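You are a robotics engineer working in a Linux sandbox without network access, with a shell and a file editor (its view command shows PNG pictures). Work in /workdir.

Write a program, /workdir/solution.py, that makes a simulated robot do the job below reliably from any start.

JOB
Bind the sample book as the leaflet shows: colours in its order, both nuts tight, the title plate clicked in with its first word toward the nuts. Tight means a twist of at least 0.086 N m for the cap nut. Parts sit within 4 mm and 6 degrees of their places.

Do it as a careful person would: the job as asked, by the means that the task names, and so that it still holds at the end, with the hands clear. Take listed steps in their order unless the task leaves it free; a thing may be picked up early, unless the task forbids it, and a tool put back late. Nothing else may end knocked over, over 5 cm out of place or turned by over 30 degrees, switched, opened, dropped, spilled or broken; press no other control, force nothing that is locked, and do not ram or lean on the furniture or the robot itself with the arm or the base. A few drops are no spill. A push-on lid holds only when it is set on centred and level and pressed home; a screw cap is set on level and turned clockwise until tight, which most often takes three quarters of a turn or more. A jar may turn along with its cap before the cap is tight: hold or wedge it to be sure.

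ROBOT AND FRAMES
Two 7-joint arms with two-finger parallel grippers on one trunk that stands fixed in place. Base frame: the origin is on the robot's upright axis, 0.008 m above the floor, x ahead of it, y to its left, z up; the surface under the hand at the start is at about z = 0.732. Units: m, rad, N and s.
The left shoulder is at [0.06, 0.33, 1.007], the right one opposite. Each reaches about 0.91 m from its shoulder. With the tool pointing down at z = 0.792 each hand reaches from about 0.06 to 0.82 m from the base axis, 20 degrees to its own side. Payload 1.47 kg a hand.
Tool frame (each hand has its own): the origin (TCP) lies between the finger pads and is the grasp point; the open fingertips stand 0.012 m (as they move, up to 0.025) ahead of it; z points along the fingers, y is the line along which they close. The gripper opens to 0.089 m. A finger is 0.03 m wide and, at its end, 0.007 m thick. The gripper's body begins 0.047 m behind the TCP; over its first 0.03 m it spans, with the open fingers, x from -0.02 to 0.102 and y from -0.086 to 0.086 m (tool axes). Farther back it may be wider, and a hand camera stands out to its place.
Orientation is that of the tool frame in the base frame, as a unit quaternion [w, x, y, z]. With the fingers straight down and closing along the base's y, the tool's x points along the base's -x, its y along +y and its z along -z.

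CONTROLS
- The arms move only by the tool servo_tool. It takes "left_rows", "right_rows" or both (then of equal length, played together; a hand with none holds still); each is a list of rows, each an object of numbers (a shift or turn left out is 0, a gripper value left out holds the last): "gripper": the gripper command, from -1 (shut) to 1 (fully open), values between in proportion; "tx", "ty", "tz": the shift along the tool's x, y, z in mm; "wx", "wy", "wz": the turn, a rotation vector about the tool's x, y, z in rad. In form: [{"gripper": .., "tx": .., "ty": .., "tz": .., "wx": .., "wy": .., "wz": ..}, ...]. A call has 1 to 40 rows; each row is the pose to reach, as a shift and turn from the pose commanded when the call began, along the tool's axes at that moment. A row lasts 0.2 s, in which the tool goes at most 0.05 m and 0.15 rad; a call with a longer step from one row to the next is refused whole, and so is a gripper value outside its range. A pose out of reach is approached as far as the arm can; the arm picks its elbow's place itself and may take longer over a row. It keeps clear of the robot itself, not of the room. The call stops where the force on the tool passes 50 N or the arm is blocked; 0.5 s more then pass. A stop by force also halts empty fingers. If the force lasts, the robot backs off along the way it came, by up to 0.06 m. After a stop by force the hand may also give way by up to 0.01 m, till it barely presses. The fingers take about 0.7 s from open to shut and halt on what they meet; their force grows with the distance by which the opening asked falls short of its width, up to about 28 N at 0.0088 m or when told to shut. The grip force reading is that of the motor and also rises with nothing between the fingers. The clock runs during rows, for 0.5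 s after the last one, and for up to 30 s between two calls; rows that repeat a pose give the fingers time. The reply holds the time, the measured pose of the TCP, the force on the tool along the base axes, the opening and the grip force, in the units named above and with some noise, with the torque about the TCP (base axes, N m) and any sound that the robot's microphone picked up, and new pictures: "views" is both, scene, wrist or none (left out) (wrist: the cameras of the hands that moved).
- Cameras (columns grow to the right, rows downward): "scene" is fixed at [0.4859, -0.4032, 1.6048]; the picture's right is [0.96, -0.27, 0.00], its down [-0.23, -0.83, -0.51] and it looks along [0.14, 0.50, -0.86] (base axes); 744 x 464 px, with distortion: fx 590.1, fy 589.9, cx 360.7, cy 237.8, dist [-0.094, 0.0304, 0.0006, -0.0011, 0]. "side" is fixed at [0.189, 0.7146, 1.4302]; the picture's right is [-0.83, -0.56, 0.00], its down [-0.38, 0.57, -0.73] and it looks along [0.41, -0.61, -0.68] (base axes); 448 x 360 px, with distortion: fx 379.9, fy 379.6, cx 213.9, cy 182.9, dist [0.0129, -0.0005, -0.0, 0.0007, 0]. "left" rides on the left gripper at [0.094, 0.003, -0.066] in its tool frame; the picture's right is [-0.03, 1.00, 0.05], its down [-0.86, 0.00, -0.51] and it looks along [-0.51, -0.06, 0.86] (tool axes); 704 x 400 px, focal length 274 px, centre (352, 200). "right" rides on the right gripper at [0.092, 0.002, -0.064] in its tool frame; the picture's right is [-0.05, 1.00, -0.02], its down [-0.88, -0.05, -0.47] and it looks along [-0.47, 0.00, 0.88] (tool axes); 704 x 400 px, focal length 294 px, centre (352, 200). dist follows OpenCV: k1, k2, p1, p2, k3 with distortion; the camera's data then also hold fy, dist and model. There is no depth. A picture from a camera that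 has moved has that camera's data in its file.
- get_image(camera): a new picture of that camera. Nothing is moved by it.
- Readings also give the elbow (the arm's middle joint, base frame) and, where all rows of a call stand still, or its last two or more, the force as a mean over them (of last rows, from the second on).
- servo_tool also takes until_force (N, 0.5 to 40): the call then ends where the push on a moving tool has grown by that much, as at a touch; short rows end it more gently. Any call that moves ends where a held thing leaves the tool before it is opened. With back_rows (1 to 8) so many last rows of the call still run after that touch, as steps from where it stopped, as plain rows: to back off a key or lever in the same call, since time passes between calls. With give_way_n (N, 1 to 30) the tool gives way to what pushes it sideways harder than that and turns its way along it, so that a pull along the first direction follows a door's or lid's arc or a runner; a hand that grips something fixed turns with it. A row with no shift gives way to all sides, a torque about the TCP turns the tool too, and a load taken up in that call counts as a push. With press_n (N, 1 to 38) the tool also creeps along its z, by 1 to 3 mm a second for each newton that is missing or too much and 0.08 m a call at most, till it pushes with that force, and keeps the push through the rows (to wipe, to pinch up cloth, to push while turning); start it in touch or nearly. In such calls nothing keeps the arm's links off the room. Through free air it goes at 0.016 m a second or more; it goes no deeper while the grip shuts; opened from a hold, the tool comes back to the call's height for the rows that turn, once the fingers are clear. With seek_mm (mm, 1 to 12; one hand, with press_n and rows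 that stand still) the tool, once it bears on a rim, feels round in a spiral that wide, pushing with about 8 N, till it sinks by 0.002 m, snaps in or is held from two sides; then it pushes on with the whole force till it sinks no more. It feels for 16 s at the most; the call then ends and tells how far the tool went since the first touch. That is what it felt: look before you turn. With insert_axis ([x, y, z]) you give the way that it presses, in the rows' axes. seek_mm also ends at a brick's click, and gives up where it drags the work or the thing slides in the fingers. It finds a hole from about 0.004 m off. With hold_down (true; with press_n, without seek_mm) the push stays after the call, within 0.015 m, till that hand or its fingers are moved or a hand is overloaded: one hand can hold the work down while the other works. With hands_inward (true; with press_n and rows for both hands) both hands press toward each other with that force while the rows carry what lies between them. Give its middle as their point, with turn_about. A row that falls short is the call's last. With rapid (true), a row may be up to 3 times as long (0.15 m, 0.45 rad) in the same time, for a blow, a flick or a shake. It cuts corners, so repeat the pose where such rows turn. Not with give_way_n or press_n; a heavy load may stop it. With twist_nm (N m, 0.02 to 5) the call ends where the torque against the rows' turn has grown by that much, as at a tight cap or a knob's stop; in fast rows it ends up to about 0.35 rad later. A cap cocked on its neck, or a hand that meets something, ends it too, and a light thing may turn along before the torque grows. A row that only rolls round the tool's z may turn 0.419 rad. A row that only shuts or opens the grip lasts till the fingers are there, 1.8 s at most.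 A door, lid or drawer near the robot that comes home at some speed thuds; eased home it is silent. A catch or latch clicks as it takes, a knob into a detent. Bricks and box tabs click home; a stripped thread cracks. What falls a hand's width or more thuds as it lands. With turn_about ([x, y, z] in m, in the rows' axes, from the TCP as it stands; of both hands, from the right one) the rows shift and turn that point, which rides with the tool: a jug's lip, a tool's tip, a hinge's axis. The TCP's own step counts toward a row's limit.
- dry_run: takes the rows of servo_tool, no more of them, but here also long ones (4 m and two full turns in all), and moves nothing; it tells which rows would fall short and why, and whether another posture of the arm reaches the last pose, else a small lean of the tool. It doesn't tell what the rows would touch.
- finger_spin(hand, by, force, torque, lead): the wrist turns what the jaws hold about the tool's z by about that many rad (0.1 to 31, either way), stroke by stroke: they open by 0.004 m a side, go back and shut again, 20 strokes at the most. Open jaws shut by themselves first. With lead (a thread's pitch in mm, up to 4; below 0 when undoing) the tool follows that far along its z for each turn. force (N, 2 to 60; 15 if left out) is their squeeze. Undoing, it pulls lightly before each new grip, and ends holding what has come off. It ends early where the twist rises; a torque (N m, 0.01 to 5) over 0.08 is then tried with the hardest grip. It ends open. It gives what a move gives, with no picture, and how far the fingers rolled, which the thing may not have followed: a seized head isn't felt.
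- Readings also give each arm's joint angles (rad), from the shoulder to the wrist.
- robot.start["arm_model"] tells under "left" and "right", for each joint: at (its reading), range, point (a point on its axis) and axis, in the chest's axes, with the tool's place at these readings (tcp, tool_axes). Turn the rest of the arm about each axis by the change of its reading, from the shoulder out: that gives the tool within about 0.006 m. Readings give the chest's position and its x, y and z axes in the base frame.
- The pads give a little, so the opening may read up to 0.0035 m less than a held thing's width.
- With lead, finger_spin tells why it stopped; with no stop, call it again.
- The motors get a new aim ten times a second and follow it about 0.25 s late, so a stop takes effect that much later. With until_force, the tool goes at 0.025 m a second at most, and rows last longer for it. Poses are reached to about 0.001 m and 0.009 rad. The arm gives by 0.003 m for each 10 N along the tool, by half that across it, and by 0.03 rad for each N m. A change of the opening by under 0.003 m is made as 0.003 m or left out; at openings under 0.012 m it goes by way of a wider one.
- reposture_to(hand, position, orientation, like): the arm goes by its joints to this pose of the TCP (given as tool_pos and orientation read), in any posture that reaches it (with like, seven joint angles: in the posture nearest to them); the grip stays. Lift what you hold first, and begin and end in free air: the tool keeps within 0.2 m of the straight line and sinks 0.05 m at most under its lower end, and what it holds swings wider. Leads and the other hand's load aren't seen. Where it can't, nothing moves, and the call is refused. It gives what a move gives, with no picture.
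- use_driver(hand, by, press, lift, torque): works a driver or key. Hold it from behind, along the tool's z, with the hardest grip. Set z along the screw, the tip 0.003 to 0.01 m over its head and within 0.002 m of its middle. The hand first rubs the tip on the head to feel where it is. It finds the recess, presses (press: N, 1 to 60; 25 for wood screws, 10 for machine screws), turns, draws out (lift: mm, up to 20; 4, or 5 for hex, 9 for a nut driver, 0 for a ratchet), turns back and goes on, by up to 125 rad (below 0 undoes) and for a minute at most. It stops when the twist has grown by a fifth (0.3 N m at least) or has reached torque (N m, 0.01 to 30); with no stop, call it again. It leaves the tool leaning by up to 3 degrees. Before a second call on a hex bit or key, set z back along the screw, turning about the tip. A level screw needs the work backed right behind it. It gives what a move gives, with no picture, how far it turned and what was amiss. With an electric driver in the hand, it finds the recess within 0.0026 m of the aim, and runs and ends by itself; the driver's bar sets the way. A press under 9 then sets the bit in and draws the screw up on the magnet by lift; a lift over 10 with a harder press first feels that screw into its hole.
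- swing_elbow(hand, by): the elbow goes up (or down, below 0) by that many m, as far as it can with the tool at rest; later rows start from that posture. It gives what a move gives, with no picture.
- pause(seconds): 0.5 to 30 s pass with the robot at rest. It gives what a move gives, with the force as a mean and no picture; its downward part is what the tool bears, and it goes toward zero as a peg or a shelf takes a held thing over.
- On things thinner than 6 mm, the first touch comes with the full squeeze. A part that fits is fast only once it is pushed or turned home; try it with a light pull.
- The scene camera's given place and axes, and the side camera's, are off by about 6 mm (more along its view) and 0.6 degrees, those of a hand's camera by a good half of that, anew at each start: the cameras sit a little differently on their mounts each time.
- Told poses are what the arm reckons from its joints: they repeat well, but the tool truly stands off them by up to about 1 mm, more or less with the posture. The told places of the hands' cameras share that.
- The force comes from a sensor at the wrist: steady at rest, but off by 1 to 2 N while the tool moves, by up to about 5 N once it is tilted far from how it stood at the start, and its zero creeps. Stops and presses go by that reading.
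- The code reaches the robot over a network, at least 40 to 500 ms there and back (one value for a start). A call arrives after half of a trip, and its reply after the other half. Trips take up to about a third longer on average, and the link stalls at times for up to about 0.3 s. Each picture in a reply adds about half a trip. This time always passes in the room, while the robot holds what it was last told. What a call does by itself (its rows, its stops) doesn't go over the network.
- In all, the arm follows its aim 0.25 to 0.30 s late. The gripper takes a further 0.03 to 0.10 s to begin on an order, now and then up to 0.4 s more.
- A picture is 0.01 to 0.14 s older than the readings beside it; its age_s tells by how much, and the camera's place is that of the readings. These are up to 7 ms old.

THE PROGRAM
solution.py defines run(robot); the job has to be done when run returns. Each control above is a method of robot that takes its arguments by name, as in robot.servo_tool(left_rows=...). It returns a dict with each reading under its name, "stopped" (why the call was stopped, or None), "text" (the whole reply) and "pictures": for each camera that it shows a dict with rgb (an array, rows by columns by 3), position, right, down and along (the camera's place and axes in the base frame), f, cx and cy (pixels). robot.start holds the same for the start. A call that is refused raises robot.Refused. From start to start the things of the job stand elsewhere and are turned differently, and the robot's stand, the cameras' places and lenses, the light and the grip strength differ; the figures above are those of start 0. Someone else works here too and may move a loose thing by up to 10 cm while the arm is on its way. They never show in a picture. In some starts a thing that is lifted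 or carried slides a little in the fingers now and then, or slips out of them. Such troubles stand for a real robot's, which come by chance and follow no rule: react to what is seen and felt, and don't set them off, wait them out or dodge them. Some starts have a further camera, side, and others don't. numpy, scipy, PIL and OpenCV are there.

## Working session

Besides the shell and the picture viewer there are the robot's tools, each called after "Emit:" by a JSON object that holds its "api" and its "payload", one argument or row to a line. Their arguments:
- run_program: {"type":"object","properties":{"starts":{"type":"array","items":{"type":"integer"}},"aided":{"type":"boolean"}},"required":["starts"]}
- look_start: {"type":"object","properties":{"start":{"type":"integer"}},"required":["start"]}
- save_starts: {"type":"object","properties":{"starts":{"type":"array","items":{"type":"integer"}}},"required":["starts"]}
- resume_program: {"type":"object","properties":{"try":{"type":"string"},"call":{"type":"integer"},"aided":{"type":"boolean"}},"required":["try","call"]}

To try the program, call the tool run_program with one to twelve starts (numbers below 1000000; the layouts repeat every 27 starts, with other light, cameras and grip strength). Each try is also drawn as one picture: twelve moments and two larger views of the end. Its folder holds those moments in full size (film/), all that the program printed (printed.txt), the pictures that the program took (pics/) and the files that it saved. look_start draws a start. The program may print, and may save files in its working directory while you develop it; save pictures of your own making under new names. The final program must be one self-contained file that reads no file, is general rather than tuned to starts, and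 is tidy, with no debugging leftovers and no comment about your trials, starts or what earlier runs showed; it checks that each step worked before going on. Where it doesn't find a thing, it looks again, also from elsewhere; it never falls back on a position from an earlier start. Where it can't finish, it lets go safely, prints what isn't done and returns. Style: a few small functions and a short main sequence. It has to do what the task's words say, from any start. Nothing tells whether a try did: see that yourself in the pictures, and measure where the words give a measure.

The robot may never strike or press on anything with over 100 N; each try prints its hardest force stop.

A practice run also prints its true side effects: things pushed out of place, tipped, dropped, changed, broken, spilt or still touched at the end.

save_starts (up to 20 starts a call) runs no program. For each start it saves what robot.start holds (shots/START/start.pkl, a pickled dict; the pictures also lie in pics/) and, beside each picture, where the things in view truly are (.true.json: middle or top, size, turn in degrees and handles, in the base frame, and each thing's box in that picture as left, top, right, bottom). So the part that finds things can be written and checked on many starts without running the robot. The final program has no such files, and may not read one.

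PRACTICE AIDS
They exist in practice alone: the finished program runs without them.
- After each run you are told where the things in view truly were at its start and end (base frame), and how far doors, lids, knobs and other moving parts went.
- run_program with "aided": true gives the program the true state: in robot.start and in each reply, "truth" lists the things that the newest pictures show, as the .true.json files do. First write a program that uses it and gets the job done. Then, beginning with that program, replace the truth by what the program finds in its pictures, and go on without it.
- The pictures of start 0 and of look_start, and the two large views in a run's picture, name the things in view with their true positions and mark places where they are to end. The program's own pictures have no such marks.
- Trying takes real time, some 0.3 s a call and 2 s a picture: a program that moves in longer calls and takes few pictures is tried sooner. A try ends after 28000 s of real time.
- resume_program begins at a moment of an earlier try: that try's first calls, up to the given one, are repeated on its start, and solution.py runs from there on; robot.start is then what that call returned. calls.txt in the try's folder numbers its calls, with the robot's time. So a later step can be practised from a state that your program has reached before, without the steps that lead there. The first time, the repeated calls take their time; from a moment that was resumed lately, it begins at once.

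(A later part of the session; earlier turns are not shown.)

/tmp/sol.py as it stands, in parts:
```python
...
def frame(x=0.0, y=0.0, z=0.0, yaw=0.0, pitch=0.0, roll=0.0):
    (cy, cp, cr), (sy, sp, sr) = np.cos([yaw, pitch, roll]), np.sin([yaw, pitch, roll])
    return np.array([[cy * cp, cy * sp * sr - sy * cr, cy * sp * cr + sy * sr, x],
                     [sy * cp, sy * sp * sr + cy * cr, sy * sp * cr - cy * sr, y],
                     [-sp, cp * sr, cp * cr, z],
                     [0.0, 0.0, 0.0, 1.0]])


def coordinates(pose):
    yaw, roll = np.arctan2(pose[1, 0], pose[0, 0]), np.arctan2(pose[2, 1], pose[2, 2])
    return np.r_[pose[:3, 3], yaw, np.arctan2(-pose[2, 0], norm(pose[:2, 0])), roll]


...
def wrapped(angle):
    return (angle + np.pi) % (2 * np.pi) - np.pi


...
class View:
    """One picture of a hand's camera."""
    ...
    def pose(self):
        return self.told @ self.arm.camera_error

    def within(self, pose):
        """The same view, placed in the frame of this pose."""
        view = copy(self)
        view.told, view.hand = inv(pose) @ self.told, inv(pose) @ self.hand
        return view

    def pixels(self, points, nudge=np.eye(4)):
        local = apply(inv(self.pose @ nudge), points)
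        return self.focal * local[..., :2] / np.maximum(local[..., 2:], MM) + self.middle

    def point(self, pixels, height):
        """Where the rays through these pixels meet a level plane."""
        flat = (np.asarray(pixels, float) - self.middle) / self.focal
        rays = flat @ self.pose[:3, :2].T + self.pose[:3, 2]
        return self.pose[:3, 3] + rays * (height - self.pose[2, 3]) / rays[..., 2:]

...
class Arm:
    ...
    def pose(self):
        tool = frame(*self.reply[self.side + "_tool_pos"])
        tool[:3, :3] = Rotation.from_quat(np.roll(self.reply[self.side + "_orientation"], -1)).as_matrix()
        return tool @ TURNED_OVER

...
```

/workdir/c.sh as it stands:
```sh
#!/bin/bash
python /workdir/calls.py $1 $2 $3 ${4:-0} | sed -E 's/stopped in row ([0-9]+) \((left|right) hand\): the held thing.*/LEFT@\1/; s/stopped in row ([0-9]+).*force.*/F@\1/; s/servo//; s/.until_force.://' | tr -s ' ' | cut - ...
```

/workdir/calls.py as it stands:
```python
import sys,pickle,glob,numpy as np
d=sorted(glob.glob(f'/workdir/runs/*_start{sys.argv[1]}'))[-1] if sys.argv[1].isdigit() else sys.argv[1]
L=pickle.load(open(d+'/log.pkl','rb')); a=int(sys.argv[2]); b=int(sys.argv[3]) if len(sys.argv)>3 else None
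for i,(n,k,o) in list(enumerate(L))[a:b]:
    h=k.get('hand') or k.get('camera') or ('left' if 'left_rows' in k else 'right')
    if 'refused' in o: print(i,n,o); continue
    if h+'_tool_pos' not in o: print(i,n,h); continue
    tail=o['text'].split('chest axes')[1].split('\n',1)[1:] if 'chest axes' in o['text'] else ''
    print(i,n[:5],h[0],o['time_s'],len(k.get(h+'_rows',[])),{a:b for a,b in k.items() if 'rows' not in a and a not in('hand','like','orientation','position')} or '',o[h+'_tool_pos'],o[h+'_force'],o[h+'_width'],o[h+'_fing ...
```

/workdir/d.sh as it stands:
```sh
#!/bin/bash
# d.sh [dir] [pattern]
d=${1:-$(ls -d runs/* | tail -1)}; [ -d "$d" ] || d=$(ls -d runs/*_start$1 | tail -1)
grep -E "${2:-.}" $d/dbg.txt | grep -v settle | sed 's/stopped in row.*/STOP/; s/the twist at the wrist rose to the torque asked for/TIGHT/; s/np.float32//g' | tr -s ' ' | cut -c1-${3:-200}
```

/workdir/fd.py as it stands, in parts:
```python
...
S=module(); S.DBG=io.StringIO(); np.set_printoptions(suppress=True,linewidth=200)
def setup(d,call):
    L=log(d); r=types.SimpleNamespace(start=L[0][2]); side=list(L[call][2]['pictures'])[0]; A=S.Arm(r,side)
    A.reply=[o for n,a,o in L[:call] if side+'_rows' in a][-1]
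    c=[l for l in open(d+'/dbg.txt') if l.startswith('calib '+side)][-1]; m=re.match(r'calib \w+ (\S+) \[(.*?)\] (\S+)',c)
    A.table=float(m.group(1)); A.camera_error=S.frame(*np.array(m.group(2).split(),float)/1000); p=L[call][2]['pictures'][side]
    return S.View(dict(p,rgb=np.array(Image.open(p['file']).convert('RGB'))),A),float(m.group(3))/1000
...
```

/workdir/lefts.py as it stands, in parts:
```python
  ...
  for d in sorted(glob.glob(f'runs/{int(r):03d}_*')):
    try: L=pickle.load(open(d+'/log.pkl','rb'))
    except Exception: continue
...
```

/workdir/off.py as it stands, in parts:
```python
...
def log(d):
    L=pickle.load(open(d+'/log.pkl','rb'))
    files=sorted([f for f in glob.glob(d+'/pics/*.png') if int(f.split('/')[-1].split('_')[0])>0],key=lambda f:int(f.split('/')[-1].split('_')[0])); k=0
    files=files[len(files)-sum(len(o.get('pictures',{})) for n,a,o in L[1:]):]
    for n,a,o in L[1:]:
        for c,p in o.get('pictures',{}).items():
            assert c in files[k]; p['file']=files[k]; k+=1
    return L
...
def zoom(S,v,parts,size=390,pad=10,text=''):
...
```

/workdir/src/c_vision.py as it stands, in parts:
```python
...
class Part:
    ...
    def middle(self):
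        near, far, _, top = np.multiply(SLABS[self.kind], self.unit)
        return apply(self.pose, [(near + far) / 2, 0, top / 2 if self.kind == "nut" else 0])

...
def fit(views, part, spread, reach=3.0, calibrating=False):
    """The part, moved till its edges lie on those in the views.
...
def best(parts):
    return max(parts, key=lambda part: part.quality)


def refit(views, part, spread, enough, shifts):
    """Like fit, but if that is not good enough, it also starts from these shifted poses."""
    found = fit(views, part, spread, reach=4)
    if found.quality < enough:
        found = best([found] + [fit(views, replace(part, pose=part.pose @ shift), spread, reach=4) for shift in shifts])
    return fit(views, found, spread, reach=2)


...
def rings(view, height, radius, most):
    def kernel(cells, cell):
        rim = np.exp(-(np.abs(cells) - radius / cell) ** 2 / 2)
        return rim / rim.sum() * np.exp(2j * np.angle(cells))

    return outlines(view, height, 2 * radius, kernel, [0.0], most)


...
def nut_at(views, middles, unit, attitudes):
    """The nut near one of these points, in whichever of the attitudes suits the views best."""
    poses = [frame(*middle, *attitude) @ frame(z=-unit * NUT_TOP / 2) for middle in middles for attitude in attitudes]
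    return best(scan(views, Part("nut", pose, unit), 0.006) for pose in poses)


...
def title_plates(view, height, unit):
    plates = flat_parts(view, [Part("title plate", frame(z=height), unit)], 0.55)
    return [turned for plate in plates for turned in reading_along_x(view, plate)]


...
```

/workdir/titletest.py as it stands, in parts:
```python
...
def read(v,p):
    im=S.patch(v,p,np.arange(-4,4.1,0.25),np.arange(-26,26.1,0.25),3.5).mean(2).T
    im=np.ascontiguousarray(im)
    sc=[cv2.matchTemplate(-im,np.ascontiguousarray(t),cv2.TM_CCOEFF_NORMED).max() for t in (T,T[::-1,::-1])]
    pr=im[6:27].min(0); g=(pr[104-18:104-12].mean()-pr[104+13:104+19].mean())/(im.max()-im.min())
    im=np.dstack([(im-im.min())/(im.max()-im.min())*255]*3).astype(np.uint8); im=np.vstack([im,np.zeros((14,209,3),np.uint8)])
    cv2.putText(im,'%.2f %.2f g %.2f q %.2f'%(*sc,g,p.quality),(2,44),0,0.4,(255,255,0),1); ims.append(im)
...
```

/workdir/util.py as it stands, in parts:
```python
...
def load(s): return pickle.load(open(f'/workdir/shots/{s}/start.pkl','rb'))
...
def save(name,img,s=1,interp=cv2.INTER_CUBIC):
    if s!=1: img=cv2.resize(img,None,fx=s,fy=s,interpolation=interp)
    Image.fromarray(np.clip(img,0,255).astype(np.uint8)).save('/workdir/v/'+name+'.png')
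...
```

View /workdir/v/a.png

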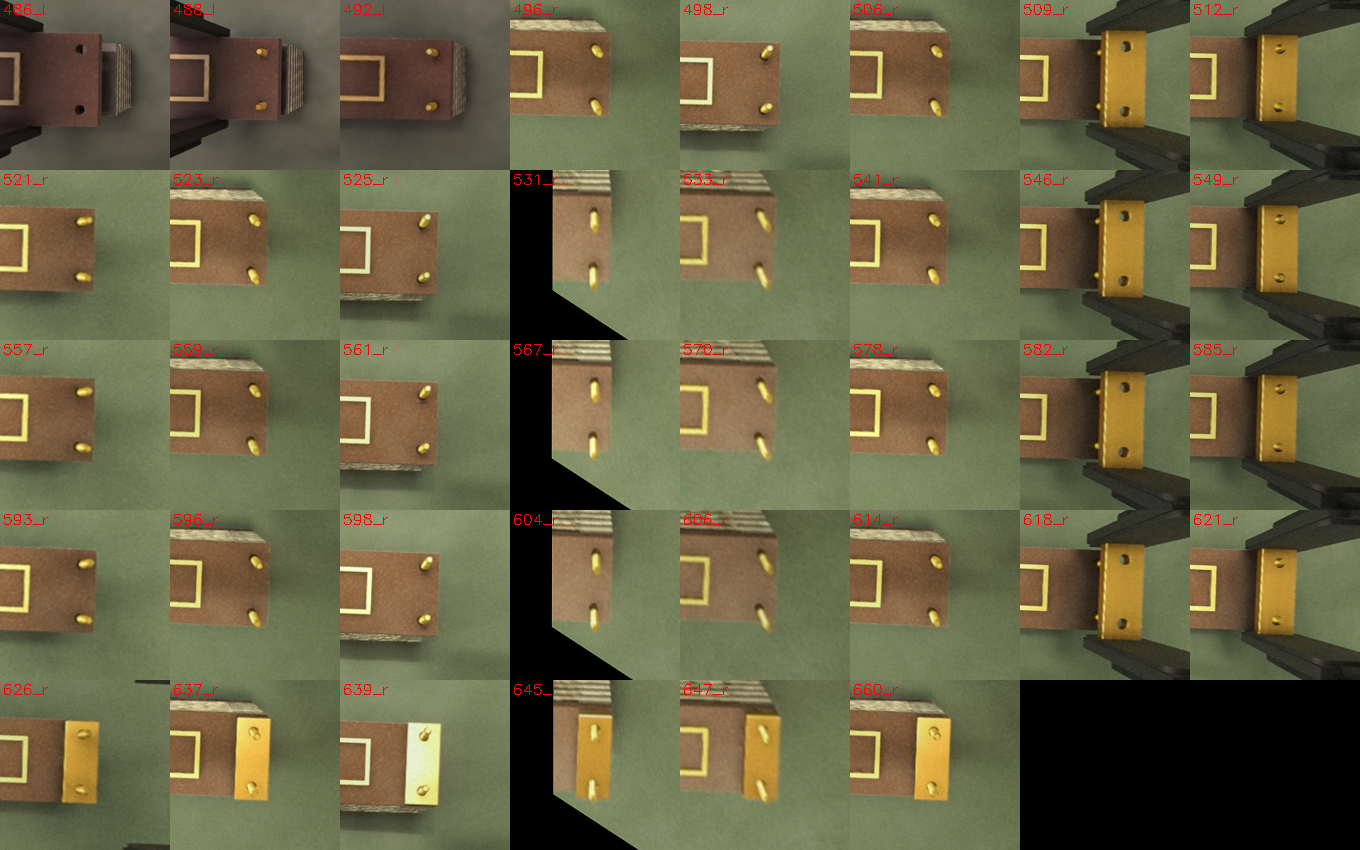

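```bash
cd /workdir && for n in 509 512 546 549 582 585 618 621; do echo $n $(cut -c1-45 runs/050_start202/pics/${n}_right.json); done; for d in runs/051_start*; do ./d.sh $d "." 160 | sed -n '/== brass/,/== push/p' | grep -E "grasp|held|caught|thread" | tr '\n' '|'; echo; done; grep -h calib runs/051_start202/dbg.txt
```

```text
509 {"position": [0.3905, 0.0699, 0.8844], "right
512 {"position": [0.3913, 0.0699, 0.875], "right"
546 {"position": [0.3907, 0.0703, 0.8847], "right
549 {"position": [0.391, 0.0697, 0.8752], "right"
582 {"position": [0.3913, 0.0697, 0.8852], "right
585 {"position": [0.3915, 0.0689, 0.8757], "right
618 {"position": [0.3912, 0.0693, 0.8854], "right
621 {"position": [0.3903, 0.0692, 0.8749], "right
 grasp [ 0.2 -0.7 -19.4 -3140.8 5.4 3.3] 0.0 22.6 [0.1, 0.3, 0.5]| held [ 0.5 0.1 -17.7 3138.4 6.7 -1. ] 0.89| held [ 0.2 0.4 -17.9 3138.7 29.8 -1.2] 0.9| caught 6.2| held [ 0.3 0.2 -17.7 3140.1 39.9 0.3] 0.55| thread brass strip 0.0026 [0.1, 0.0, 1.1] 794.1|
 grasp [ -0.4 0.5 -19.3 -3135.6 5.7 -0.2] -0.0003 22.1 [0.4, 0.1, -0.1]| held [ 0. -0.1 -18.2 -3138.5 18.7 3.8] 0.93| held [ -0.4 -0. -18.1 -3139.1 25.8 4.1] 0.92| caught 6.7| held [ -0.2 -0.4 -18.4 -3139.9 30.4 3.8] 0.7| thread brass strip 0.0006 [0.0, -0.1, 2.8] 1016.9|
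 grasp [ 0.1 0.5 -19.9 -3139.5 -4.5 -0.3] -0.0002 27.6 [-0.3, 0.2, 0.9]| held [ 0.2 0.3 -19.5 -3138.6 9.3 3.4] 0.92| held [ 0.2 -0.4 -19.2 -3136.9 19.8 6.6] 0.93| caught 6.0| held [ 0.5 -0.2 -19.4 -3137.5 26.2 6. ] 0.62| thread brass strip 0.0008 [-0.4, 0.2, 1.0] 939.6|
 grasp [ -0. 0.3 -19.1 -3140.4 1.5 -1.3] -0.0003 22.5 [-0.5, -0.6, -0.3]| held [ 0.3 0.5 -18.6 -3140.7 12. -1.2] 0.93| held [ 0. 0.3 -18.4 -3140.7 20.4 -1. ] 0.94| caught 7.8| held [ 0.4 0.1 -18.3 3139.8 25.9 -2.4] 0.75| thread brass strip 0.001 [-0.3, -0.7, 0.5] 1102.1|
 grasp [ -0.4 0.2 -19.1 3141. 4.5 -0. ] -0.0002 22.1 [-0.6, -1.5, 0.7]| held [ -0.3 0.4 -18.2 3139.5 14.4 -4.3] 0.88| held [ -0.8 0.4 -17.9 3138.9 21.8 -5.7] 0.92| caught 7.0| held [ -0.4 0.1 -18.2 3139.1 23.8 -4.8] 0.71| thread brass strip 0.0016 [0.6, -2.3, 4.2] 850.4|
 grasp [ -0.6 0.4 -19.3 -3140.4 -0.4 2.8] -0.0001 27.4 [0.5, 0.2, -0.6]| held [ -0.9 0.1 -18.1 -3137. 11.8 9.7] 0.9| held [ -1. 0.5 -17.9 -3136. 18. 11.5] 0.89| caught 6.6| held [ -1.1 0.3 -17.8 -3136.1 20.5 11.5] 0.4| thread brass strip 0.0023 [-0.4, -1.6, 3.7] 764.9|
calib left 0.7492 [-0.8  1.  -4.6  0.1 -6.6 -0.2] 0.9633 0.84 [0.61   0.0244 0.7492]
calib right 0.7496 [ 0.9  1.9  1.   0.9  0.7 -0.7] 0.9641 0.85 [0.3893 0.0303 0.7496]
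```

```bash
cd /workdir && ./c.sh runs/051_start203 106 112; ./c.sh runs/051_start209 455 461; python - <<'E'
from off import *
ims=[]
for d,cs in (('runs/051_start203',(108,111,143,146)),('runs/051_start209',(457,460))):
    L=log(d)
    for c in cs:
        for p in L[c][2].get('pictures',{}).values():
            im=np.array(Image.open(p['file']).convert('RGB'))[90:330,220:480].copy(); im=cv2.resize(im,None,fx=1.7,fy=1.7,interpolation=cv2.INTER_CUBIC); cv2.putText(im,d[-3:]+' %d'%c,(5,20),0,0.7,(255,0,0),2); ims.append(im)
save('a',tile(ims,3))
E
```

```text
106 l 223.0 6 [0.3905, 0.0207, 0.8141] [0.3, 0.2, 0.2] 0.0524 26.7 
107 l 224.7 5 [0.3906, 0.0212, 0.8134] [0.5, -0.1, 0.1] 0.0524 27.5 
108 get_image left
109 l 226.8 8 { 1.5} [0.3913, 0.0207, 0.8085] [0.3, 0.2, 0.1] 0.0524 27.1 F@6
110 l 233.5 30 { 7.0} [0.3896, 0.0222, 0.8012] [0.7, 0.1, 0.0] 0.0524 27.2 
111 get_image left
455 l 950.8 5 [0.3887, 0.0313, 0.8081] [-0.2, 0.1, -0.2] 0.0551 23.1 
456 l 952.7 5 [0.3892, 0.0309, 0.8089] [-0.1, 0.2, 0.0] 0.0551 23.0 
457 get_image left
458 l 956.1 8 { 1.5} [0.3894, 0.0306, 0.7986] [-0.3, 0.1, 0.4] 0.0551 23.3 F@8
459 l 962.7 29 { 7.0} [0.3871, 0.0314, 0.7981] [-0.2, 0.1, -0.2] 0.0551 22.8 
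460 get_image left
```

View /workdir/v/a.png

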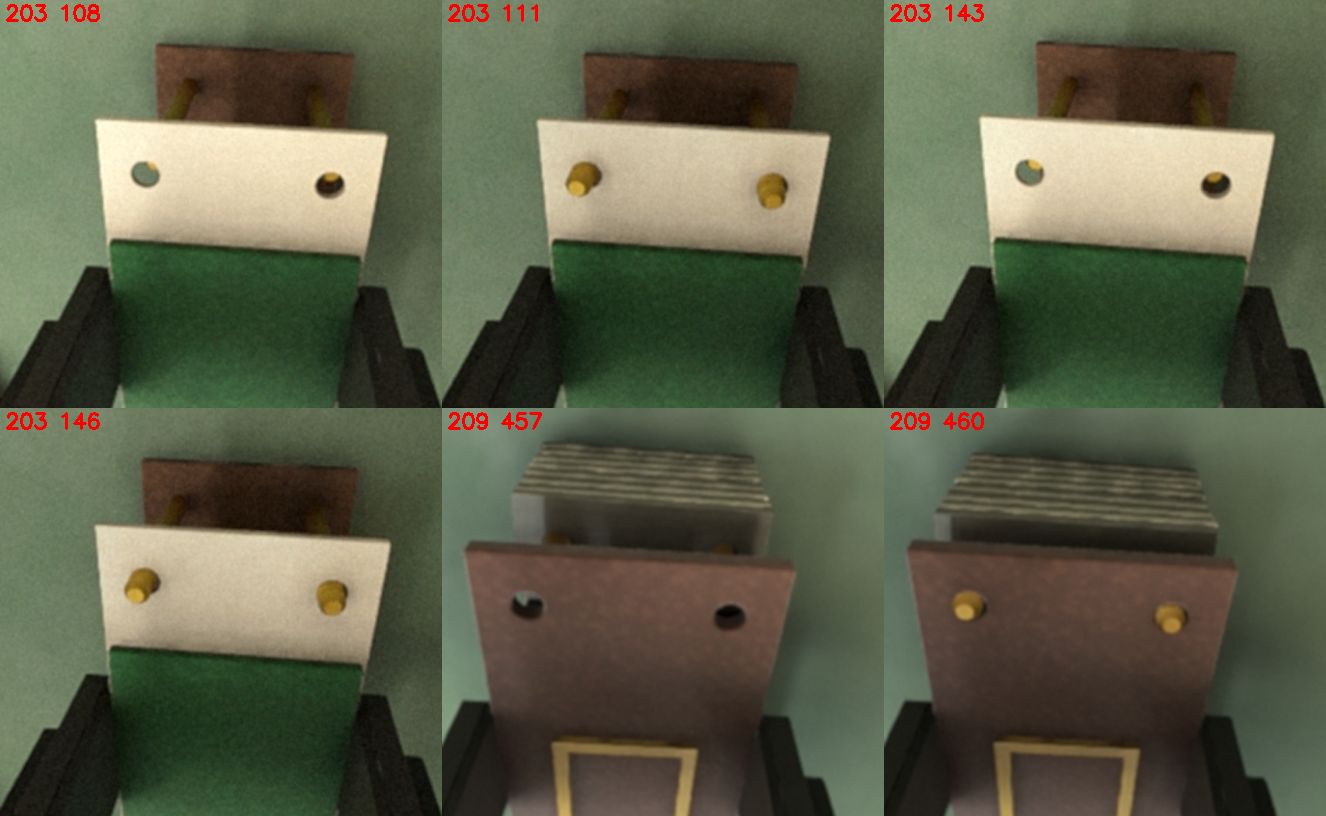

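```bash
cd /workdir && ./d.sh runs/051_start203 "." 170 | sed -n '/== first nut/,$p' | grep -vE "book [12]|spin|held|seat"; python - <<'E'
from off import *
L=log('runs/051_start203')
i=[k for k,(n,a,o) in enumerate(L) if '50 N' in (o.get('stopped') or '')][0]; print(i)
open('/tmp/i','w').write(str(i))
E
i=$(cat /tmp/i); ./c.sh runs/051_start203 $((i-9)) $((i+2))
```

```text
== first nut 1056.2 572
survey right [('nu', (0.97)), ('nu', (0.97)), ('nu', (0.74)), ('nu', (0.74)), ('nu', (0.58)), ('nu', (0.58)), ('nu', (0.57)), ('nu', (0.57)), ('nu', (0.56))]
 nut 1 [ 0.5934 -0.159 0.015 ] [ 0. 0. -1.] 0.38
 nut 1 [ 0.5971 -0.1567 0.0146] [0. 0. 1.] 0.98
found nut None [ 0.5971 -0.1567 0.7536] 0.0 0.98
 grasp [ -0.4 -0.8 -27.6 700.4 -0.7 1.9] -0.0003 20.7 [0.6, 0.3, 0.3]
hold [394.1, 112.9, 797.2, -3138.0, 2.6, 951.4] [-0.9, 0.3, 4.8] -0.02 0.0 22.5 
on [412.4, -14.6, 814.9, -1001.6, -1.0, -1.8] [0.4, 0.0, 0.3] 0.02 0.0151 20.6 STOP
 sunk [-0.00007919 -0.00013278 0.00457987]
== second nut 1297.3 613
 nut 1 [ 0.5519 -0.3217 0.015 ] [ 0. 0. -1.] 0.25
 nut 1 [ 0.5552 -0.3181 0.015 ] [0. 0. 1.] 0.97
found nut None [ 0.5552 -0.3181 0.754 ] 0.0 0.97
 grasp [ -0.2 0.4 -33.4 2791.9 -0. 0. ] -0.0003 20.8 [0.5, 0.6, -0.3]
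hold [399.0, 110.1, 800.0, 3077.2, 1.6, 947.8] [0.2, 0.8, 3.9] -0.09 0.0 22.5 
 caught 0.2
on [373.1, -15.5, 820.5, -1008.8, -0.2, -4.5] [0.6, 0.5, 0.2] 0.02 0.0151 20.8 STOP
 sunk [-0.00163448 -0.0011829 0.00596598]
== tightening the nuts 1513.4 650
hold [401.3, 107.3, 801.8, 3016.3, 6.3, 955.6] [0.0, 0.6, 3.4] -0.07 0.0 22.9 
== title plate 1638.0 696
survey right [('ti', (0.95))]
survey right [('ti', (0.92))]
found title plate None [ 0.5791 -0.2856 0.7411] -101.2 0.87
!! title plate: the fingers met something beside the title plate 735
== title plate 1720.4 736
survey right [('ti', (0.95))]
survey right [('ti', (0.92))]
found title plate None [ 0.5831 -0.286 0.7408] -100.4 0.89
!! title plate: the fingers met something beside the title plate 775
== title plate 1799.8 776
survey right [('ti', (0.9))]
found title plate None [ 0.5874 -0.285 0.7432] -100.2 0.88
!! title plate: the right arm fell short (STOP
== title plate 1853.3 804
survey right [('ti', (0.97))]
found title plate None [ 0.5948 -0.2808 0.7483] -100.4 0.98
!! title plate: the fingers met something beside the title plate 831
802
793 get_image right
794 r 1838.6 8 [0.4691, -0.2197, 0.9795] [0.5, 0.6, -0.3] 0.0887 0.1 
795 get_image right
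796 r 1842.2 11 [0.5884, -0.2826, 0.7832] [-2.3, 0.7, 8.5] 0.0311 2.1 
797 r 1843.3 7 { 2.5} [0.5886, -0.2836, 0.7835] [0.8, -0.5, 2.9] 0.0304 0.0 F@2
798 r 1844.6 3 [0.5871, -0.2825, 0.7838] [0.6, 0.2, 0.3] 0.0304 0.1 
799 r 1846.9 8 [0.5866, -0.2935, 0.7834] [-0.7, 0.7, 4.2] 0.0308 0.4 
800 r 1847.9 6 { 2.5} [0.5868, -0.2935, 0.7835] [0.2, 0.3, 0.8] 0.0308 0.4 F@2
801 r 1849.2 3 [0.5866, -0.2934, 0.7846] [0.6, 0.5, -0.3] 0.0304 0.0 
802 r 1851.2 8 [0.5895, -0.2703, 0.7835] [0.8, 0.9, 1.0] 0.0304 0.1 F@8
803 r 1853.3 7 [0.5501, -0.2999, 0.9194] [0.4, 0.5, -0.2] 0.0304 0.0 
```

```bash
cd /workdir && ./d.sh runs/051_start213 "." 170 | sed -n '/== first nut/,/== tight/p' | grep -E "==|nut|grasp|survey"; cat > fj.py <<'E'
# views of a run without a log, using the log of another run of the same start
from fd import *
import json
def jviews(d,twin,side='right'):
    L=log(twin); c=[i for i,(n,a,o) in enumerate(L) if i and side in o.get('pictures',{})][-1]; v,u=setup(twin,c); mount=np.linalg.inv(v.hand)@v.told
    def get(n,opening=0.0888):
        f=f'{d}/pics/{n:03d}_{side}.'; w=S.View(dict(json.load(open(f+'json')),rgb=np.array(Image.open(f+'png').convert('RGB'))),v.arm); w.hand=w.told@np.linalg.inv(mount); w.opening=opening; return w
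    return get,v.arm,u
E
python - <<'E'
from fj import *
get,A,u=jviews('runs/050_start213','runs/051_start213'); ims=[]
P=np.array([0.43,-0.2,A.table+0.007])
for n in (594,605,621,623,609,599):
    v=get(n); R=[r for r in S.rings(v,A.table+0.012,7.5*u,10) if np.linalg.norm(r[:3,3]-P)<0.03]
    N=[S.nut_at([v],[r[:3,3]],u,S.STANDING) for r in R]
    print(n,[(np.round(p.middle,3).tolist(),round(float(p.quality),2)) for p in N])
V=[get(621),get(623)]; g=S.best([S.nut_at(V[:1],[r[:3,3]],u,S.STANDING) for r in S.rings(V[0],A.table+0.012,7.5*u,10) if np.linalg.norm(r[:3,3]-P)<0.03])
M=[V[0].point(V[0].pixels(g.middle),A.table+h) for h in (0.007,0.015)]
for att in (S.ON_ITS_HEAD,S.STANDING,S.ON_ITS_SIDE):
    p=S.nut_at(V,M,u,att); print(np.round(p.middle-[0,0,A.table],4),np.round(p.pose[:3,2],2),p.quality)
ims=[zoom(S,v,[p],pad=14) for v in V]
save('a',tile(ims,3))
E
```

```text
== first nut 788.6 461
survey right [('nu', (0.98)), ('nu', (0.8)), ('nu', (0.79)), ('nu', (0.63)), ('nu', (0.59)), ('nu', (0.57)), ('nu', (0.56)), ('nu', (0.55))]
 nut 1 [ 0.5656 -0.0971 0.0152] [ 0. 0. -1.] 0.41
 nut 1 [ 0.5679 -0.0938 0.0145] [0. 0. 1.] 0.98
found nut None [ 0.5679 -0.0938 0.7646] 0.0 0.98
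 grasp [ 0. 0.4 -27.4 1744.9 -0.2 2.8] -0.0005 21.0 [0.7, 0.4, -0.6]
== second nut 999.3 504
 nut 1 [ 0.4866 -0.2201 0.0069] [ 0. 0. -1.] 0.41
 nut 1 [ 0.4857 -0.22 0.007 ] [0. 0. 1.] 0.62
 nut 36 [ 0.4857 -0.2212 0.0071] [-1. 0. 0.] 0.73
found nut None [ 0.4857 -0.2212 0.7571] 180.0 0.73
 grasp [ 13.3 0. -22.3 3099.6 1420.5 -38. ] -0.0005 21.6 [0.6, 0.5, -1.6]
 nut 1 [ 0.4218 -0.2058 0.007 ] [ 0. 0. -1.] 0.37
 nut 1 [ 0.4247 -0.2025 0.0064] [0. 0. 1.] 0.99
found nut None [ 0.4247 -0.2025 0.7564] 0.0 0.99
 grasp [ -0.4 -0.2 -27.8 1750.6 -1.3 -1.5] -0.0 24.4 [0.7, 0.2, -1.2]
== tightening the nuts 1231.7 555
594 [([0.416, -0.2, 0.762], 0.55)]
605 [([0.416, -0.199, 0.762], 0.53)]
621 [([0.416, -0.2, 0.762], 0.53)]
623 [([0.423, -0.197, 0.762], 0.61)]
609 [([0.423, -0.197, 0.762], 0.72)]
599 [([0.424, -0.197, 0.762], 0.82)]
[ 0.4197 -0.1987  0.015 ] [ 0.  0. -1.] 0.3774167
[ 0.4164 -0.2001  0.007 ] [0. 0. 1.] 0.38811207
[ 0.4224 -0.2001  0.007 ] [-0.94 -0.34  0.  ] 0.38896978
```

View /workdir/v/a.png

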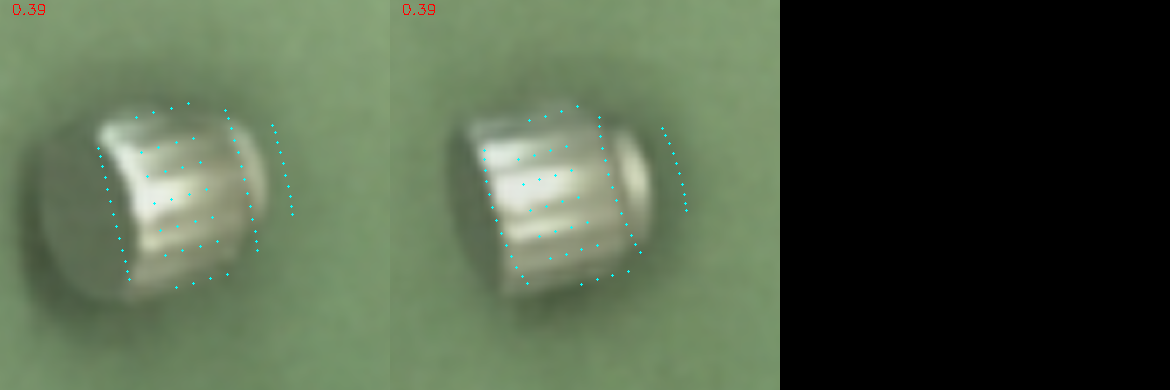

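```bash
cd /workdir && python - <<'E'
from fj import *
get,A,u=jviews('runs/050_start213','runs/051_start213'); ims=[]
def test(V,P,A,u):
    g=S.best([S.nut_at(V[:1],[r[:3,3]],u,S.STANDING) for r in S.rings(V[0],A.table+0.012,7.5*u,10) if np.linalg.norm(r[:2,3]-P)<0.025])
    M=[V[0].point(V[0].pixels(g.middle),A.table+h) for h in (0.007,0.015)]; out=[]
    for t in (0.85,0.94,1.05,1.57):
        t0=time.time(); p=S.nut_at(V,M,u,[(y,t) for y,_ in S.ON_ITS_SIDE]); q=S.fit(V,p,(.001,.001,.001,0,0,0),reach=1.5); print(t,np.round(q.middle-[0,0,A.table],4),np.round(p.pose[:3,2],2),round(p.quality,2),round(q.quality,2),round(time.time()-t0,1)); out+=[p,q]
    ims.extend(zoom(S,v,[S.best(out)],pad=14,size=300) for v in V)
test([get(621),get(623)],(0.42,-0.2),A,u)
test([get(571),get(573)],(0.486,-0.221),A,u)
save('a',tile(ims,4))
E
```

```text
0.85 [ 0.4157 -0.2017  0.0069] [ 0.65 -0.38  0.66] 0.45 0.44 0.8
0.94 [ 0.4192 -0.201   0.0073] [-0.8  -0.14  0.59] 0.5 0.43 0.9
1.05 [ 0.4193 -0.201   0.0075] [-0.85 -0.15  0.5 ] 0.52 0.52 0.9
1.57 [ 0.4225 -0.1998  0.0071] [-0.94 -0.34  0.  ] 0.39 0.34 0.9
0.85 [ 0.4836 -0.2219  0.0064] [0.75 0.   0.66] 0.56 0.59 0.9
0.94 [ 0.4837 -0.2218  0.0065] [0.81 0.   0.59] 0.59 0.63 0.8
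1.05 [ 0.484  -0.2215  0.0068] [0.87 0.   0.5 ] 0.64 0.68 0.9
1.57 [ 0.4818 -0.2217  0.0065] [1. 0. 0.] 0.58 0.61 0.9
```

View /workdir/v/a.png

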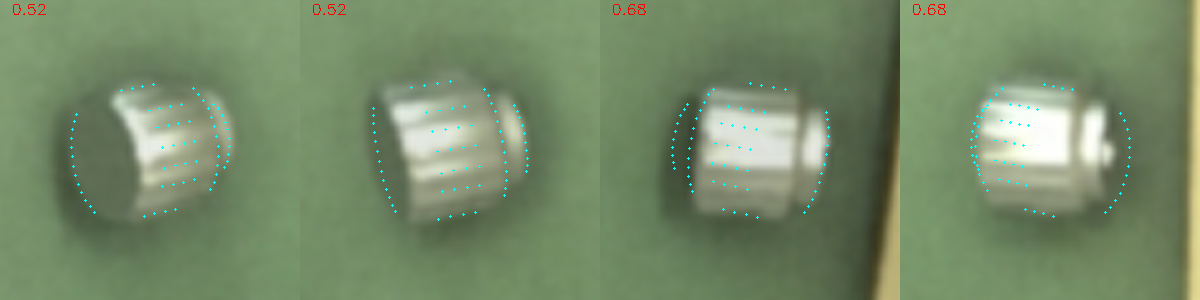

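```bash
cd /workdir && cat > ln.py <<'E'
from fj import *
import os
sets=[]
for d in sorted(glob.glob('runs/0*')):
    if not os.path.exists(d+'/dbg.txt') or not os.path.exists(d+'/log.pkl'): continue
    T=open(d+'/dbg.txt').read()
    P=[np.array(m.split(),float) for m in re.findall(r'nut 36 \[(.*?)\]',T)]
    if not P or 'calib right' not in T: continue
    try: L=log(d)
    except Exception as e: print(d,'nolog'); continue
    C=[i for i,(n,a,o) in enumerate(L) if i and 'right' in o.get('pictures',{})]
    for i,j in zip(C,C[1:]):
        a,b=[np.array(L[k-1][2].get('right_tool_pos',[0,0,0])) for k in (i,j)]
        if j==i+2 and abs(abs(a[0]-b[0])-0.06)<0.02 and abs(a[2]-b[2])<0.003 and a[2]<0.84:
            m=[p for p in P if np.linalg.norm(p[:2]-(b[:2]+(-0.03,0.06)))<0.012]
            if m:
                (v,u),(w,_)=setup(d,i),setup(d,j); w.arm=v.arm; sets.append((d[5:]+' %d'%i,[v,w],m[0][:2],u))
get,A,u=jviews('runs/050_start213','runs/051_start213')
sets+=[('050 621',[get(621),get(623)],(0.42,-0.2),u),('050 571',[get(571),get(573)],(0.486,-0.221),u)]
out=[]
for name,V,P,u in sets:
    A=V[0].arm; R=[S.nut_at(V[:1],[r[:3,3]],u,S.STANDING) for r in S.rings(V[0],A.table+0.012,7.5*u,10) if np.linalg.norm(r[:2,3]-P)<0.025]
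    if not R: continue
    g=S.best(R); M=[V[0].point(V[0].pixels(g.middle),A.table+h) for h in (0.007,0.015)]
    if S.nut_at(V,M,u,S.STANDING).quality>0.88: continue
    A.robot=None; A.reply=None; out.append((name,V,g,u))
pickle.dump(out,open('/tmp/lying.pkl','wb')); print(len(out))
save('a',tile([zoom(S,v,[g],pad=14,size=170,text=n.replace('start','')) for n,V,g,u in out for v in V],8))
E
python ln.py
```

```text
26
```

View /workdir/v/a.png

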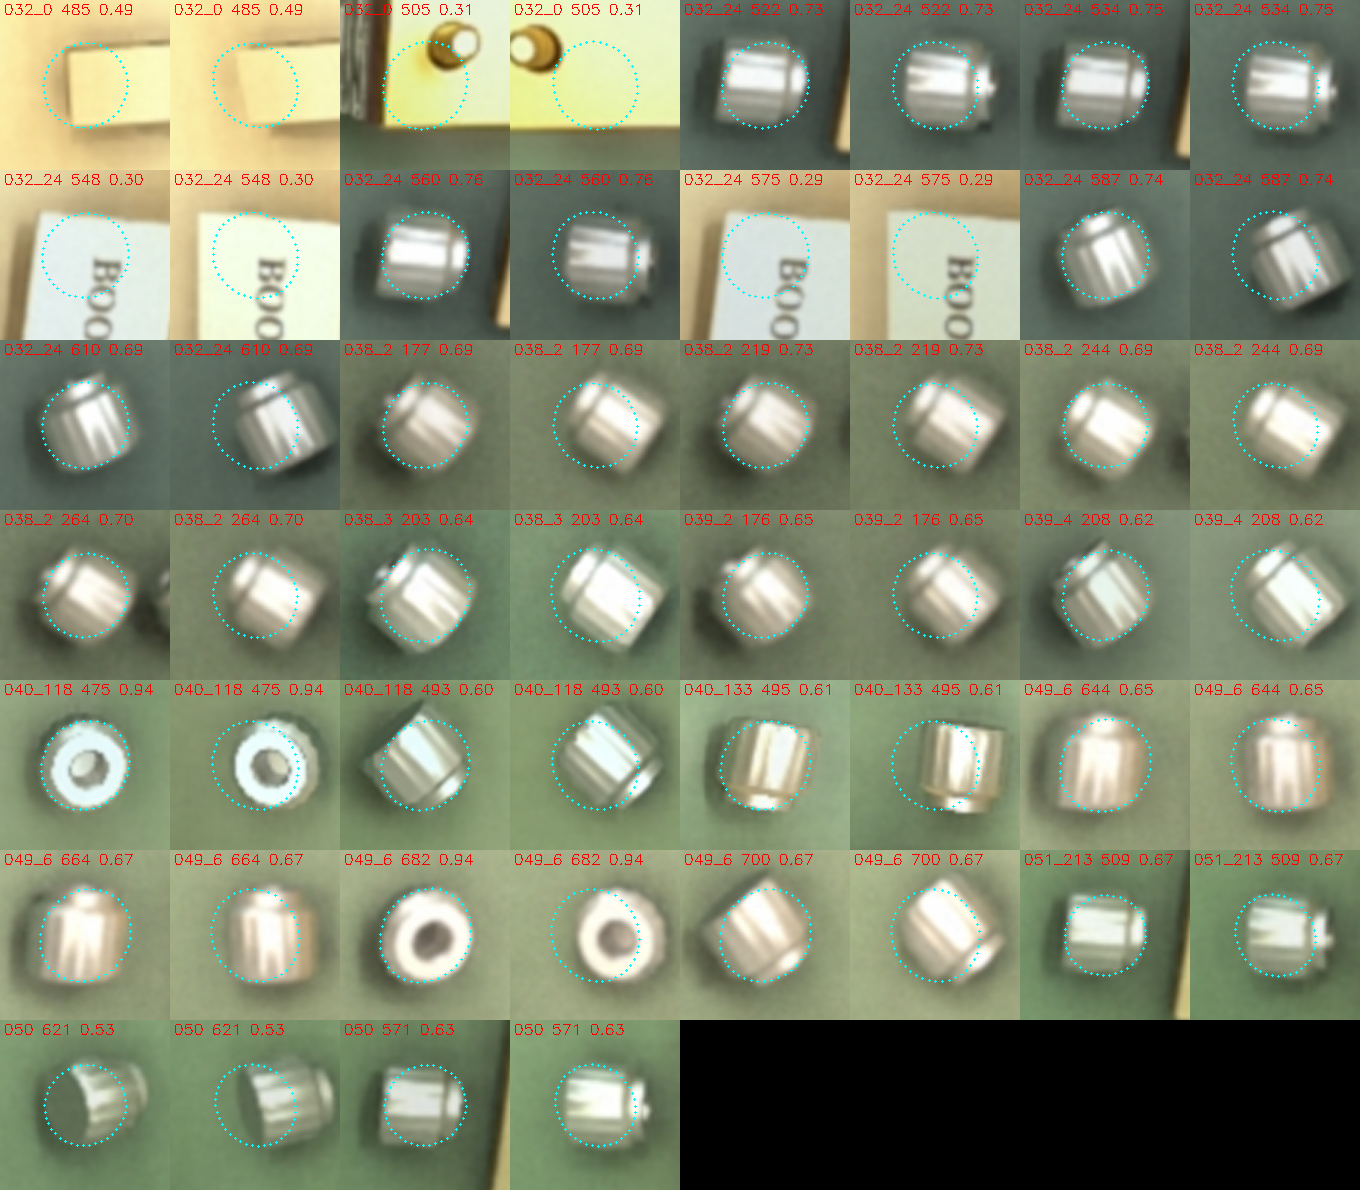

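```bash
cd /workdir && cat > ln2.py <<'E'
from fd import *
D=pickle.load(open('/tmp/lying.pkl','rb'))
TR=[None,None,180,180,None,180,None,-63,-63,-40,-40,-35,-35,-45,-45,-50,'h',135,85,-90,-90,'h',135,180,195,180]
arc,line,flanks,norm=S.arc,S.line,S.flanks,S.norm; R,C,SH,T=S.NUT_RADIUS,S.NUT_COLLAR,S.NUT_SHOULDER,S.NUT_TOP
old=S.nut_edges
def make(kind):
    def f(eye,upright):
        if abs(upright)>0.7 or kind=='old': return old(eye,upright)
        t=np.arctan2(eye[1],eye[0]); slope=(eye[2]-T/2)/norm(eye[:2])
        streaks=lambda r,a,b,span:np.vstack([line((x,y,a),(x,y,b)) for x,y in arc(0,0,0,r,t,span)[::2,:2]])
        F=[arc(0,0,0,C,t,2.0),arc(0,0,SH,R,t,2.0),arc(0,0,T,R,t,2.4 if 'w' in kind else 2.0),flanks(eye,0,R,SH+1,T-2),streaks(R,5,12,1.4)]
        if 's' in kind: F[-1:]=[streaks(R,4.8,8,1.4),streaks(R,9,12.2,1.4)]
        if 'c' in kind: F.append(flanks(eye,0,C,0,SH-0.8))
        if 'k' in kind: F.append(streaks(C,0.8,2.4,2.2))
        if slope>0.4: F.append(arc(0,0,T,R,t+np.pi,2.0))
        if slope<-0.4: F+=[arc(0,0,0,S.POST_RADIUS)]
        if 'f' in kind and slope<-0.15: F+=[arc(0,0,0,C,t+np.pi,2.0)]
        return F
    return f
con=S.contrast
def run(kind,scale):
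    S.nut_edges=make(kind); S.contrast=lambda *a:con(*a)/scale; row=[]; good=[];marg=[];neg=[]
    for (n,V,g,u),tr in zip(D,TR):
        if tr=='h': continue
        M=[V[0].point(V[0].pixels(g.middle),V[0].arm.table+h) for h in ((0.007,0.015) if tr is None else (0.007,))]
        def sc(ys): return max(float(S.nut_at(V,M,u,[(np.radians(y),t)]).quality) for y in ys for t in (1.57,1.0))
        if tr is None: neg.append(sc(range(0,360,30))); continue
        a,b=sc([tr-10,tr,tr+10]),sc([tr+170,tr+180,tr+190]); good.append(a); marg.append(a-b)
    print(kind,scale,'min good %.2f neg %.2f'%(min(good),max(neg)),'margins',np.round(np.array(marg)*100).astype(int).tolist(),flush=True)
if __name__=='__main__':
    for a in sys.argv[1:]: k,s=a.split(':'); run(k,float(s))
E
(python ln2.py old:1 old:3 n:1 n:3 s:3 > /tmp/a.txt & python ln2.py c:1 c:3 sw:3 sf:3 swc:3 > /tmp/b.txt; wait); cat /tmp/a.txt /tmp/b.txt
```

```text
old 1.0 min good 0.51 neg 0.57 margins [19, 21, 23, 7, 8, -3, 2, 3, 3, 0, -8, 7, 4, 14, -6, -3, -8, 2, 18, -7]
old 3.0 min good 0.33 neg 0.31 margins [18, 15, 15, 15, 11, 5, 7, 5, 9, 5, 3, 10, 8, 19, -2, -1, -4, 8, 13, -2]
n 1.0 min good 0.42 neg 0.42 margins [14, 23, 26, 9, 5, 5, 16, 19, 24, 10, 8, 13, 6, 7, -10, 1, 7, 16, 16, -5]
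n 3.0 min good 0.33 neg 0.21 margins [18, 28, 30, 18, 12, 11, 15, 20, 25, 12, 12, 8, 12, 13, -1, 7, 14, 24, 15, 2]
s 3.0 min good 0.31 neg 0.17 margins [15, 24, 26, 15, 9, 9, 12, 17, 21, 8, 12, 6, 8, 13, -2, 7, 11, 21, 12, 1]
c 1.0 min good 0.39 neg 0.27 margins [20, 19, 26, 15, 23, 10, 16, 27, 22, 8, 7, 14, 14, 19, 0, -3, 13, 19, 20, 13]
c 3.0 min good 0.28 neg 0.16 margins [18, 19, 18, 15, 19, 13, 15, 23, 22, 8, 8, 11, 12, 13, 2, 0, 9, 21, 17, 12]
sw 3.0 min good 0.31 neg 0.17 margins [17, 27, 28, 17, 10, 10, 14, 18, 22, 10, 13, 6, 8, 14, 2, 6, 11, 22, 12, 2]
sf 3.0 min good 0.31 neg 0.17 margins [13, 22, 24, 9, 1, 6, 10, 19, 18, 6, 10, 4, 10, 13, -2, 7, 13, 19, 12, -1]
swc 3.0 min good 0.29 neg 0.17 margins [17, 20, 23, 15, 17, 12, 12, 21, 20, 6, 9, 9, 11, 18, 5, 2, 7, 19, 15, 11]
```

```bash
cd /workdir && (python ln2.py wc:1 swc:1 wc:2 > /tmp/a.txt & python ln2.py ck:1 wck:1 wck:2 > /tmp/b.txt; wait); cat /tmp/a.txt /tmp/b.txt
```

```text
wc 1.0 min good 0.38 neg 0.27 margins [21, 19, 26, 17, 23, 10, 15, 27, 22, 8, 6, 13, 13, 19, -1, -4, 14, 19, 19, 14]
swc 1.0 min good 0.37 neg 0.28 margins [17, 17, 23, 15, 21, 10, 11, 24, 21, 7, 7, 14, 12, 19, 2, 0, 12, 18, 15, 12]
wc 2.0 min good 0.33 neg 0.19 margins [20, 22, 21, 17, 22, 13, 16, 25, 23, 8, 7, 13, 13, 18, 3, -1, 11, 20, 19, 13]
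ck 1.0 min good 0.32 neg 0.25 margins [21, 23, 20, 15, 13, 8, 14, 23, 20, 9, 10, 13, 11, 11, 5, 6, 8, 14, 12, 7]
wck 1.0 min good 0.31 neg 0.25 margins [21, 23, 20, 15, 13, 7, 13, 23, 20, 9, 10, 13, 11, 11, 7, 5, 9, 13, 11, 7]
wck 2.0 min good 0.27 neg 0.18 margins [20, 20, 17, 13, 13, 9, 12, 22, 20, 8, 9, 10, 8, 10, 5, 4, 9, 11, 11, 7]
```

```bash
cd /workdir && cat > ln3.py <<'E'
from ln2 import *
S.nut_edges=make(sys.argv[1]); G=[];N=[];ims=[]
att=[(y,t) for t in (1.57,1.0) for y in np.radians(np.arange(0,360,10))]
for (n,V,g,u),tr in zip(D,TR):
    A=V[0].arm
    def ins(g):
        M=[V[0].point(V[0].pixels(g.middle),A.table+h) for h in (0.007,0.015)]; p=S.nut_at(V,M,u,att); return S.best([p,S.fit(V,p,(.001,.001,.001,0,0,0),reach=1.5)])
    if tr not in(None,'h'):
        p=ins(g); G.append((int(p.quality*100),int(np.degrees(S.wrapped(np.arctan2(p.pose[1,2],p.pose[0,2])-np.radians(tr)))),int(p.pose[2,2]>0.3),int((p.middle[2]-A.table)*1000)))
    for c in [S.nut_at(V[:1],[r[:3,3]],u,S.STANDING) for r in S.rings(V[0],A.table+0.012,7.5*u,10)]:
        if 0.4<c.quality<0.85 and 0.015*(tr is not None)<=np.linalg.norm(c.middle-g.middle)<0.09:
            p=ins(c); N.append((int(p.quality*100),int(c.quality*100)))
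print(sys.argv[1],G,len(N),sorted(N)[::-1][:14])
E
(python ln3.py swc > /tmp/a.txt & python ln3.py wck > /tmp/b.txt; wait); cat /tmp/a.txt /tmp/b.txt
```

```text
swc [(56, 0, 0, 6), (56, 0, 0, 6), (56, 0, 0, 7), (57, 3, 0, 7), (61, 3, 0, 7), (52, 0, 0, 7), (57, 0, 0, 6), (59, 4, 0, 7), (52, -5, 0, 6), (53, 4, 0, 7), (42, -4, 0, 7), (53, 0, 0, 7), (54, -4, 0, 7), (60, -4, 0, 6), (42, 0, 0, 7), (41, -9, 0, 7), (50, -4, 0, 7), (54, 0, 0, 7), (37, -4, 1, 7), (49, 0, 0, 7)] 10 [(56, 63), (46, 68), (41, 72), (38, 70), (37, 49), (33, 46), (32, 49), (29, 49), (27, 43), (25, 47)]
wck [(48, 0, 0, 6), (50, 0, 0, 6), (48, 0, 0, 7), (51, 3, 0, 7), (51, 3, 0, 7), (35, -10, 0, 7), (50, 0, 0, 7), (50, 4, 0, 7), (46, -5, 0, 6), (43, 4, 0, 7), (39, -4, 0, 7), (40, 0, 0, 7), (40, -4, 0, 7), (46, -4, 0, 7), (41, 0, 0, 7), (40, -9, 0, 7), (40, -4, 0, 7), (39, 0, 0, 7), (30, -4, 1, 15), (36, 0, 0, 6)] 10 [(52, 63), (41, 68), (37, 72), (36, 70), (35, 49), (31, 49), (27, 49), (27, 46), (23, 47), (23, 43)]
```

```bash
cd /workdir && python - <<'E'
from fj import *
get,A,u=jviews('runs/050_start209','runs/051_start209'); ims=[]
co=lambda p:(np.round(S.coordinates(p.pose)*1000,1).tolist(),round(float(p.quality),2))
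A.held=S.Part('spacer',S.frame(0,0,-0.019,np.pi),u)
for n in (453,456):
    v=get(n,0.054); v.held=A.held; w=v.within(v.hand); w.held=None; part=A.held
    pivot=S.inv(part.pose)@S.frame(z=part.pose[2,3]); slips=[pivot@S.frame(x*.001,pitch=p)@S.inv(pivot) for x in range(-8,9,4) for p in(-.12,0,.12)]
    a=S.fit([w],part,S.IN_THE_FINGERS,4); b=S.refit([w],part,S.IN_THE_FINGERS,0.6,slips); print(n,co(a),co(b)); A.held=b; ims.append(zoom(S,w,[a,b],pad=25,size=440))
get,A,u=jviews('runs/050_start203','runs/051_start203')
for n in (676,707,738):
    v=get(n,0.06); P=S.title_plates(v,A.table+0.01,u); print(n,A.table,[co(p) for p in P]); p=P[0]; out=[]
    for r in(-.7,.7):
        for dz in (0,.008):
            m=v.point(v.pixels(p.middle),p.middle[2]+dz); g=S.replace(p,pose=S.frame(*m,S.coordinates(p.pose)[3],0,r)); q=S.fit([v],S.fit([v],g,S.LYING_ASLANT,4),S.LYING_ASLANT,2); print('    ',r,dz,co(q)); out.append(q)
    ims.append(zoom(S,v,[p,S.best(out)],pad=15,size=440))
save('a',tile(ims,3))
E
```

```text
453 ([0.6, 0.1, -18.7, -3140.1, 3.4, 1.3], 0.32) ([0.8, 0.1, -18.6, -3139.8, 128.4, 2.0], 0.37)
456 ([1.2, 0.1, -18.7, -3139.9, 125.8, 2.1], 0.43) ([2.3, 0.0, -18.8, -3136.6, 253.2, 6.3], 0.52)
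676 0.739 [([578.2, -279.4, 749.0, -1762.9, -59.6, -537.0], 0.98)]
     -0.7 0 ([578.6, -277.9, 751.9, -1763.9, -29.8, -569.6], 0.97)
     -0.7 0.008 ([578.8, -276.7, 754.0, -1765.2, -6.7, -585.8], 0.97)
     0.7 0 ([579.9, -280.1, 750.2, -1804.6, -66.5, 522.9], 0.28)
     0.7 0.008 ([580.4, -277.1, 757.0, -1782.1, -38.6, 659.1], 0.37)
707 0.739 [([581.2, -282.2, 744.6, -1757.6, -125.0, -425.2], 0.91)]
     -0.7 0 ([581.9, -278.9, 750.9, -1757.5, -40.3, -539.7], 0.98)
     -0.7 0.008 ([582.2, -277.4, 753.4, -1759.5, -15.0, -563.1], 0.97)
     0.7 0 ([582.9, -282.8, 744.3, -1763.9, -25.7, 400.6], 0.3)
     0.7 0.008 ([584.0, -277.8, 755.2, -1773.1, -78.0, 649.0], 0.43)
738 0.739 [([591.6, -279.0, 748.4, -1756.3, -0.0, 0.0], 0.98)]
     -0.7 0 ([591.3, -279.0, 748.3, -1756.4, -7.6, -97.0], 0.97)
     -0.7 0.008 ([591.4, -277.8, 751.1, -1757.5, 14.3, -209.6], 0.94)
     0.7 0 ([591.8, -279.0, 748.3, -1755.2, -5.7, 58.7], 0.97)
     0.7 0.008 ([592.1, -277.9, 750.9, -1754.7, 18.7, 135.3], 0.96)
```

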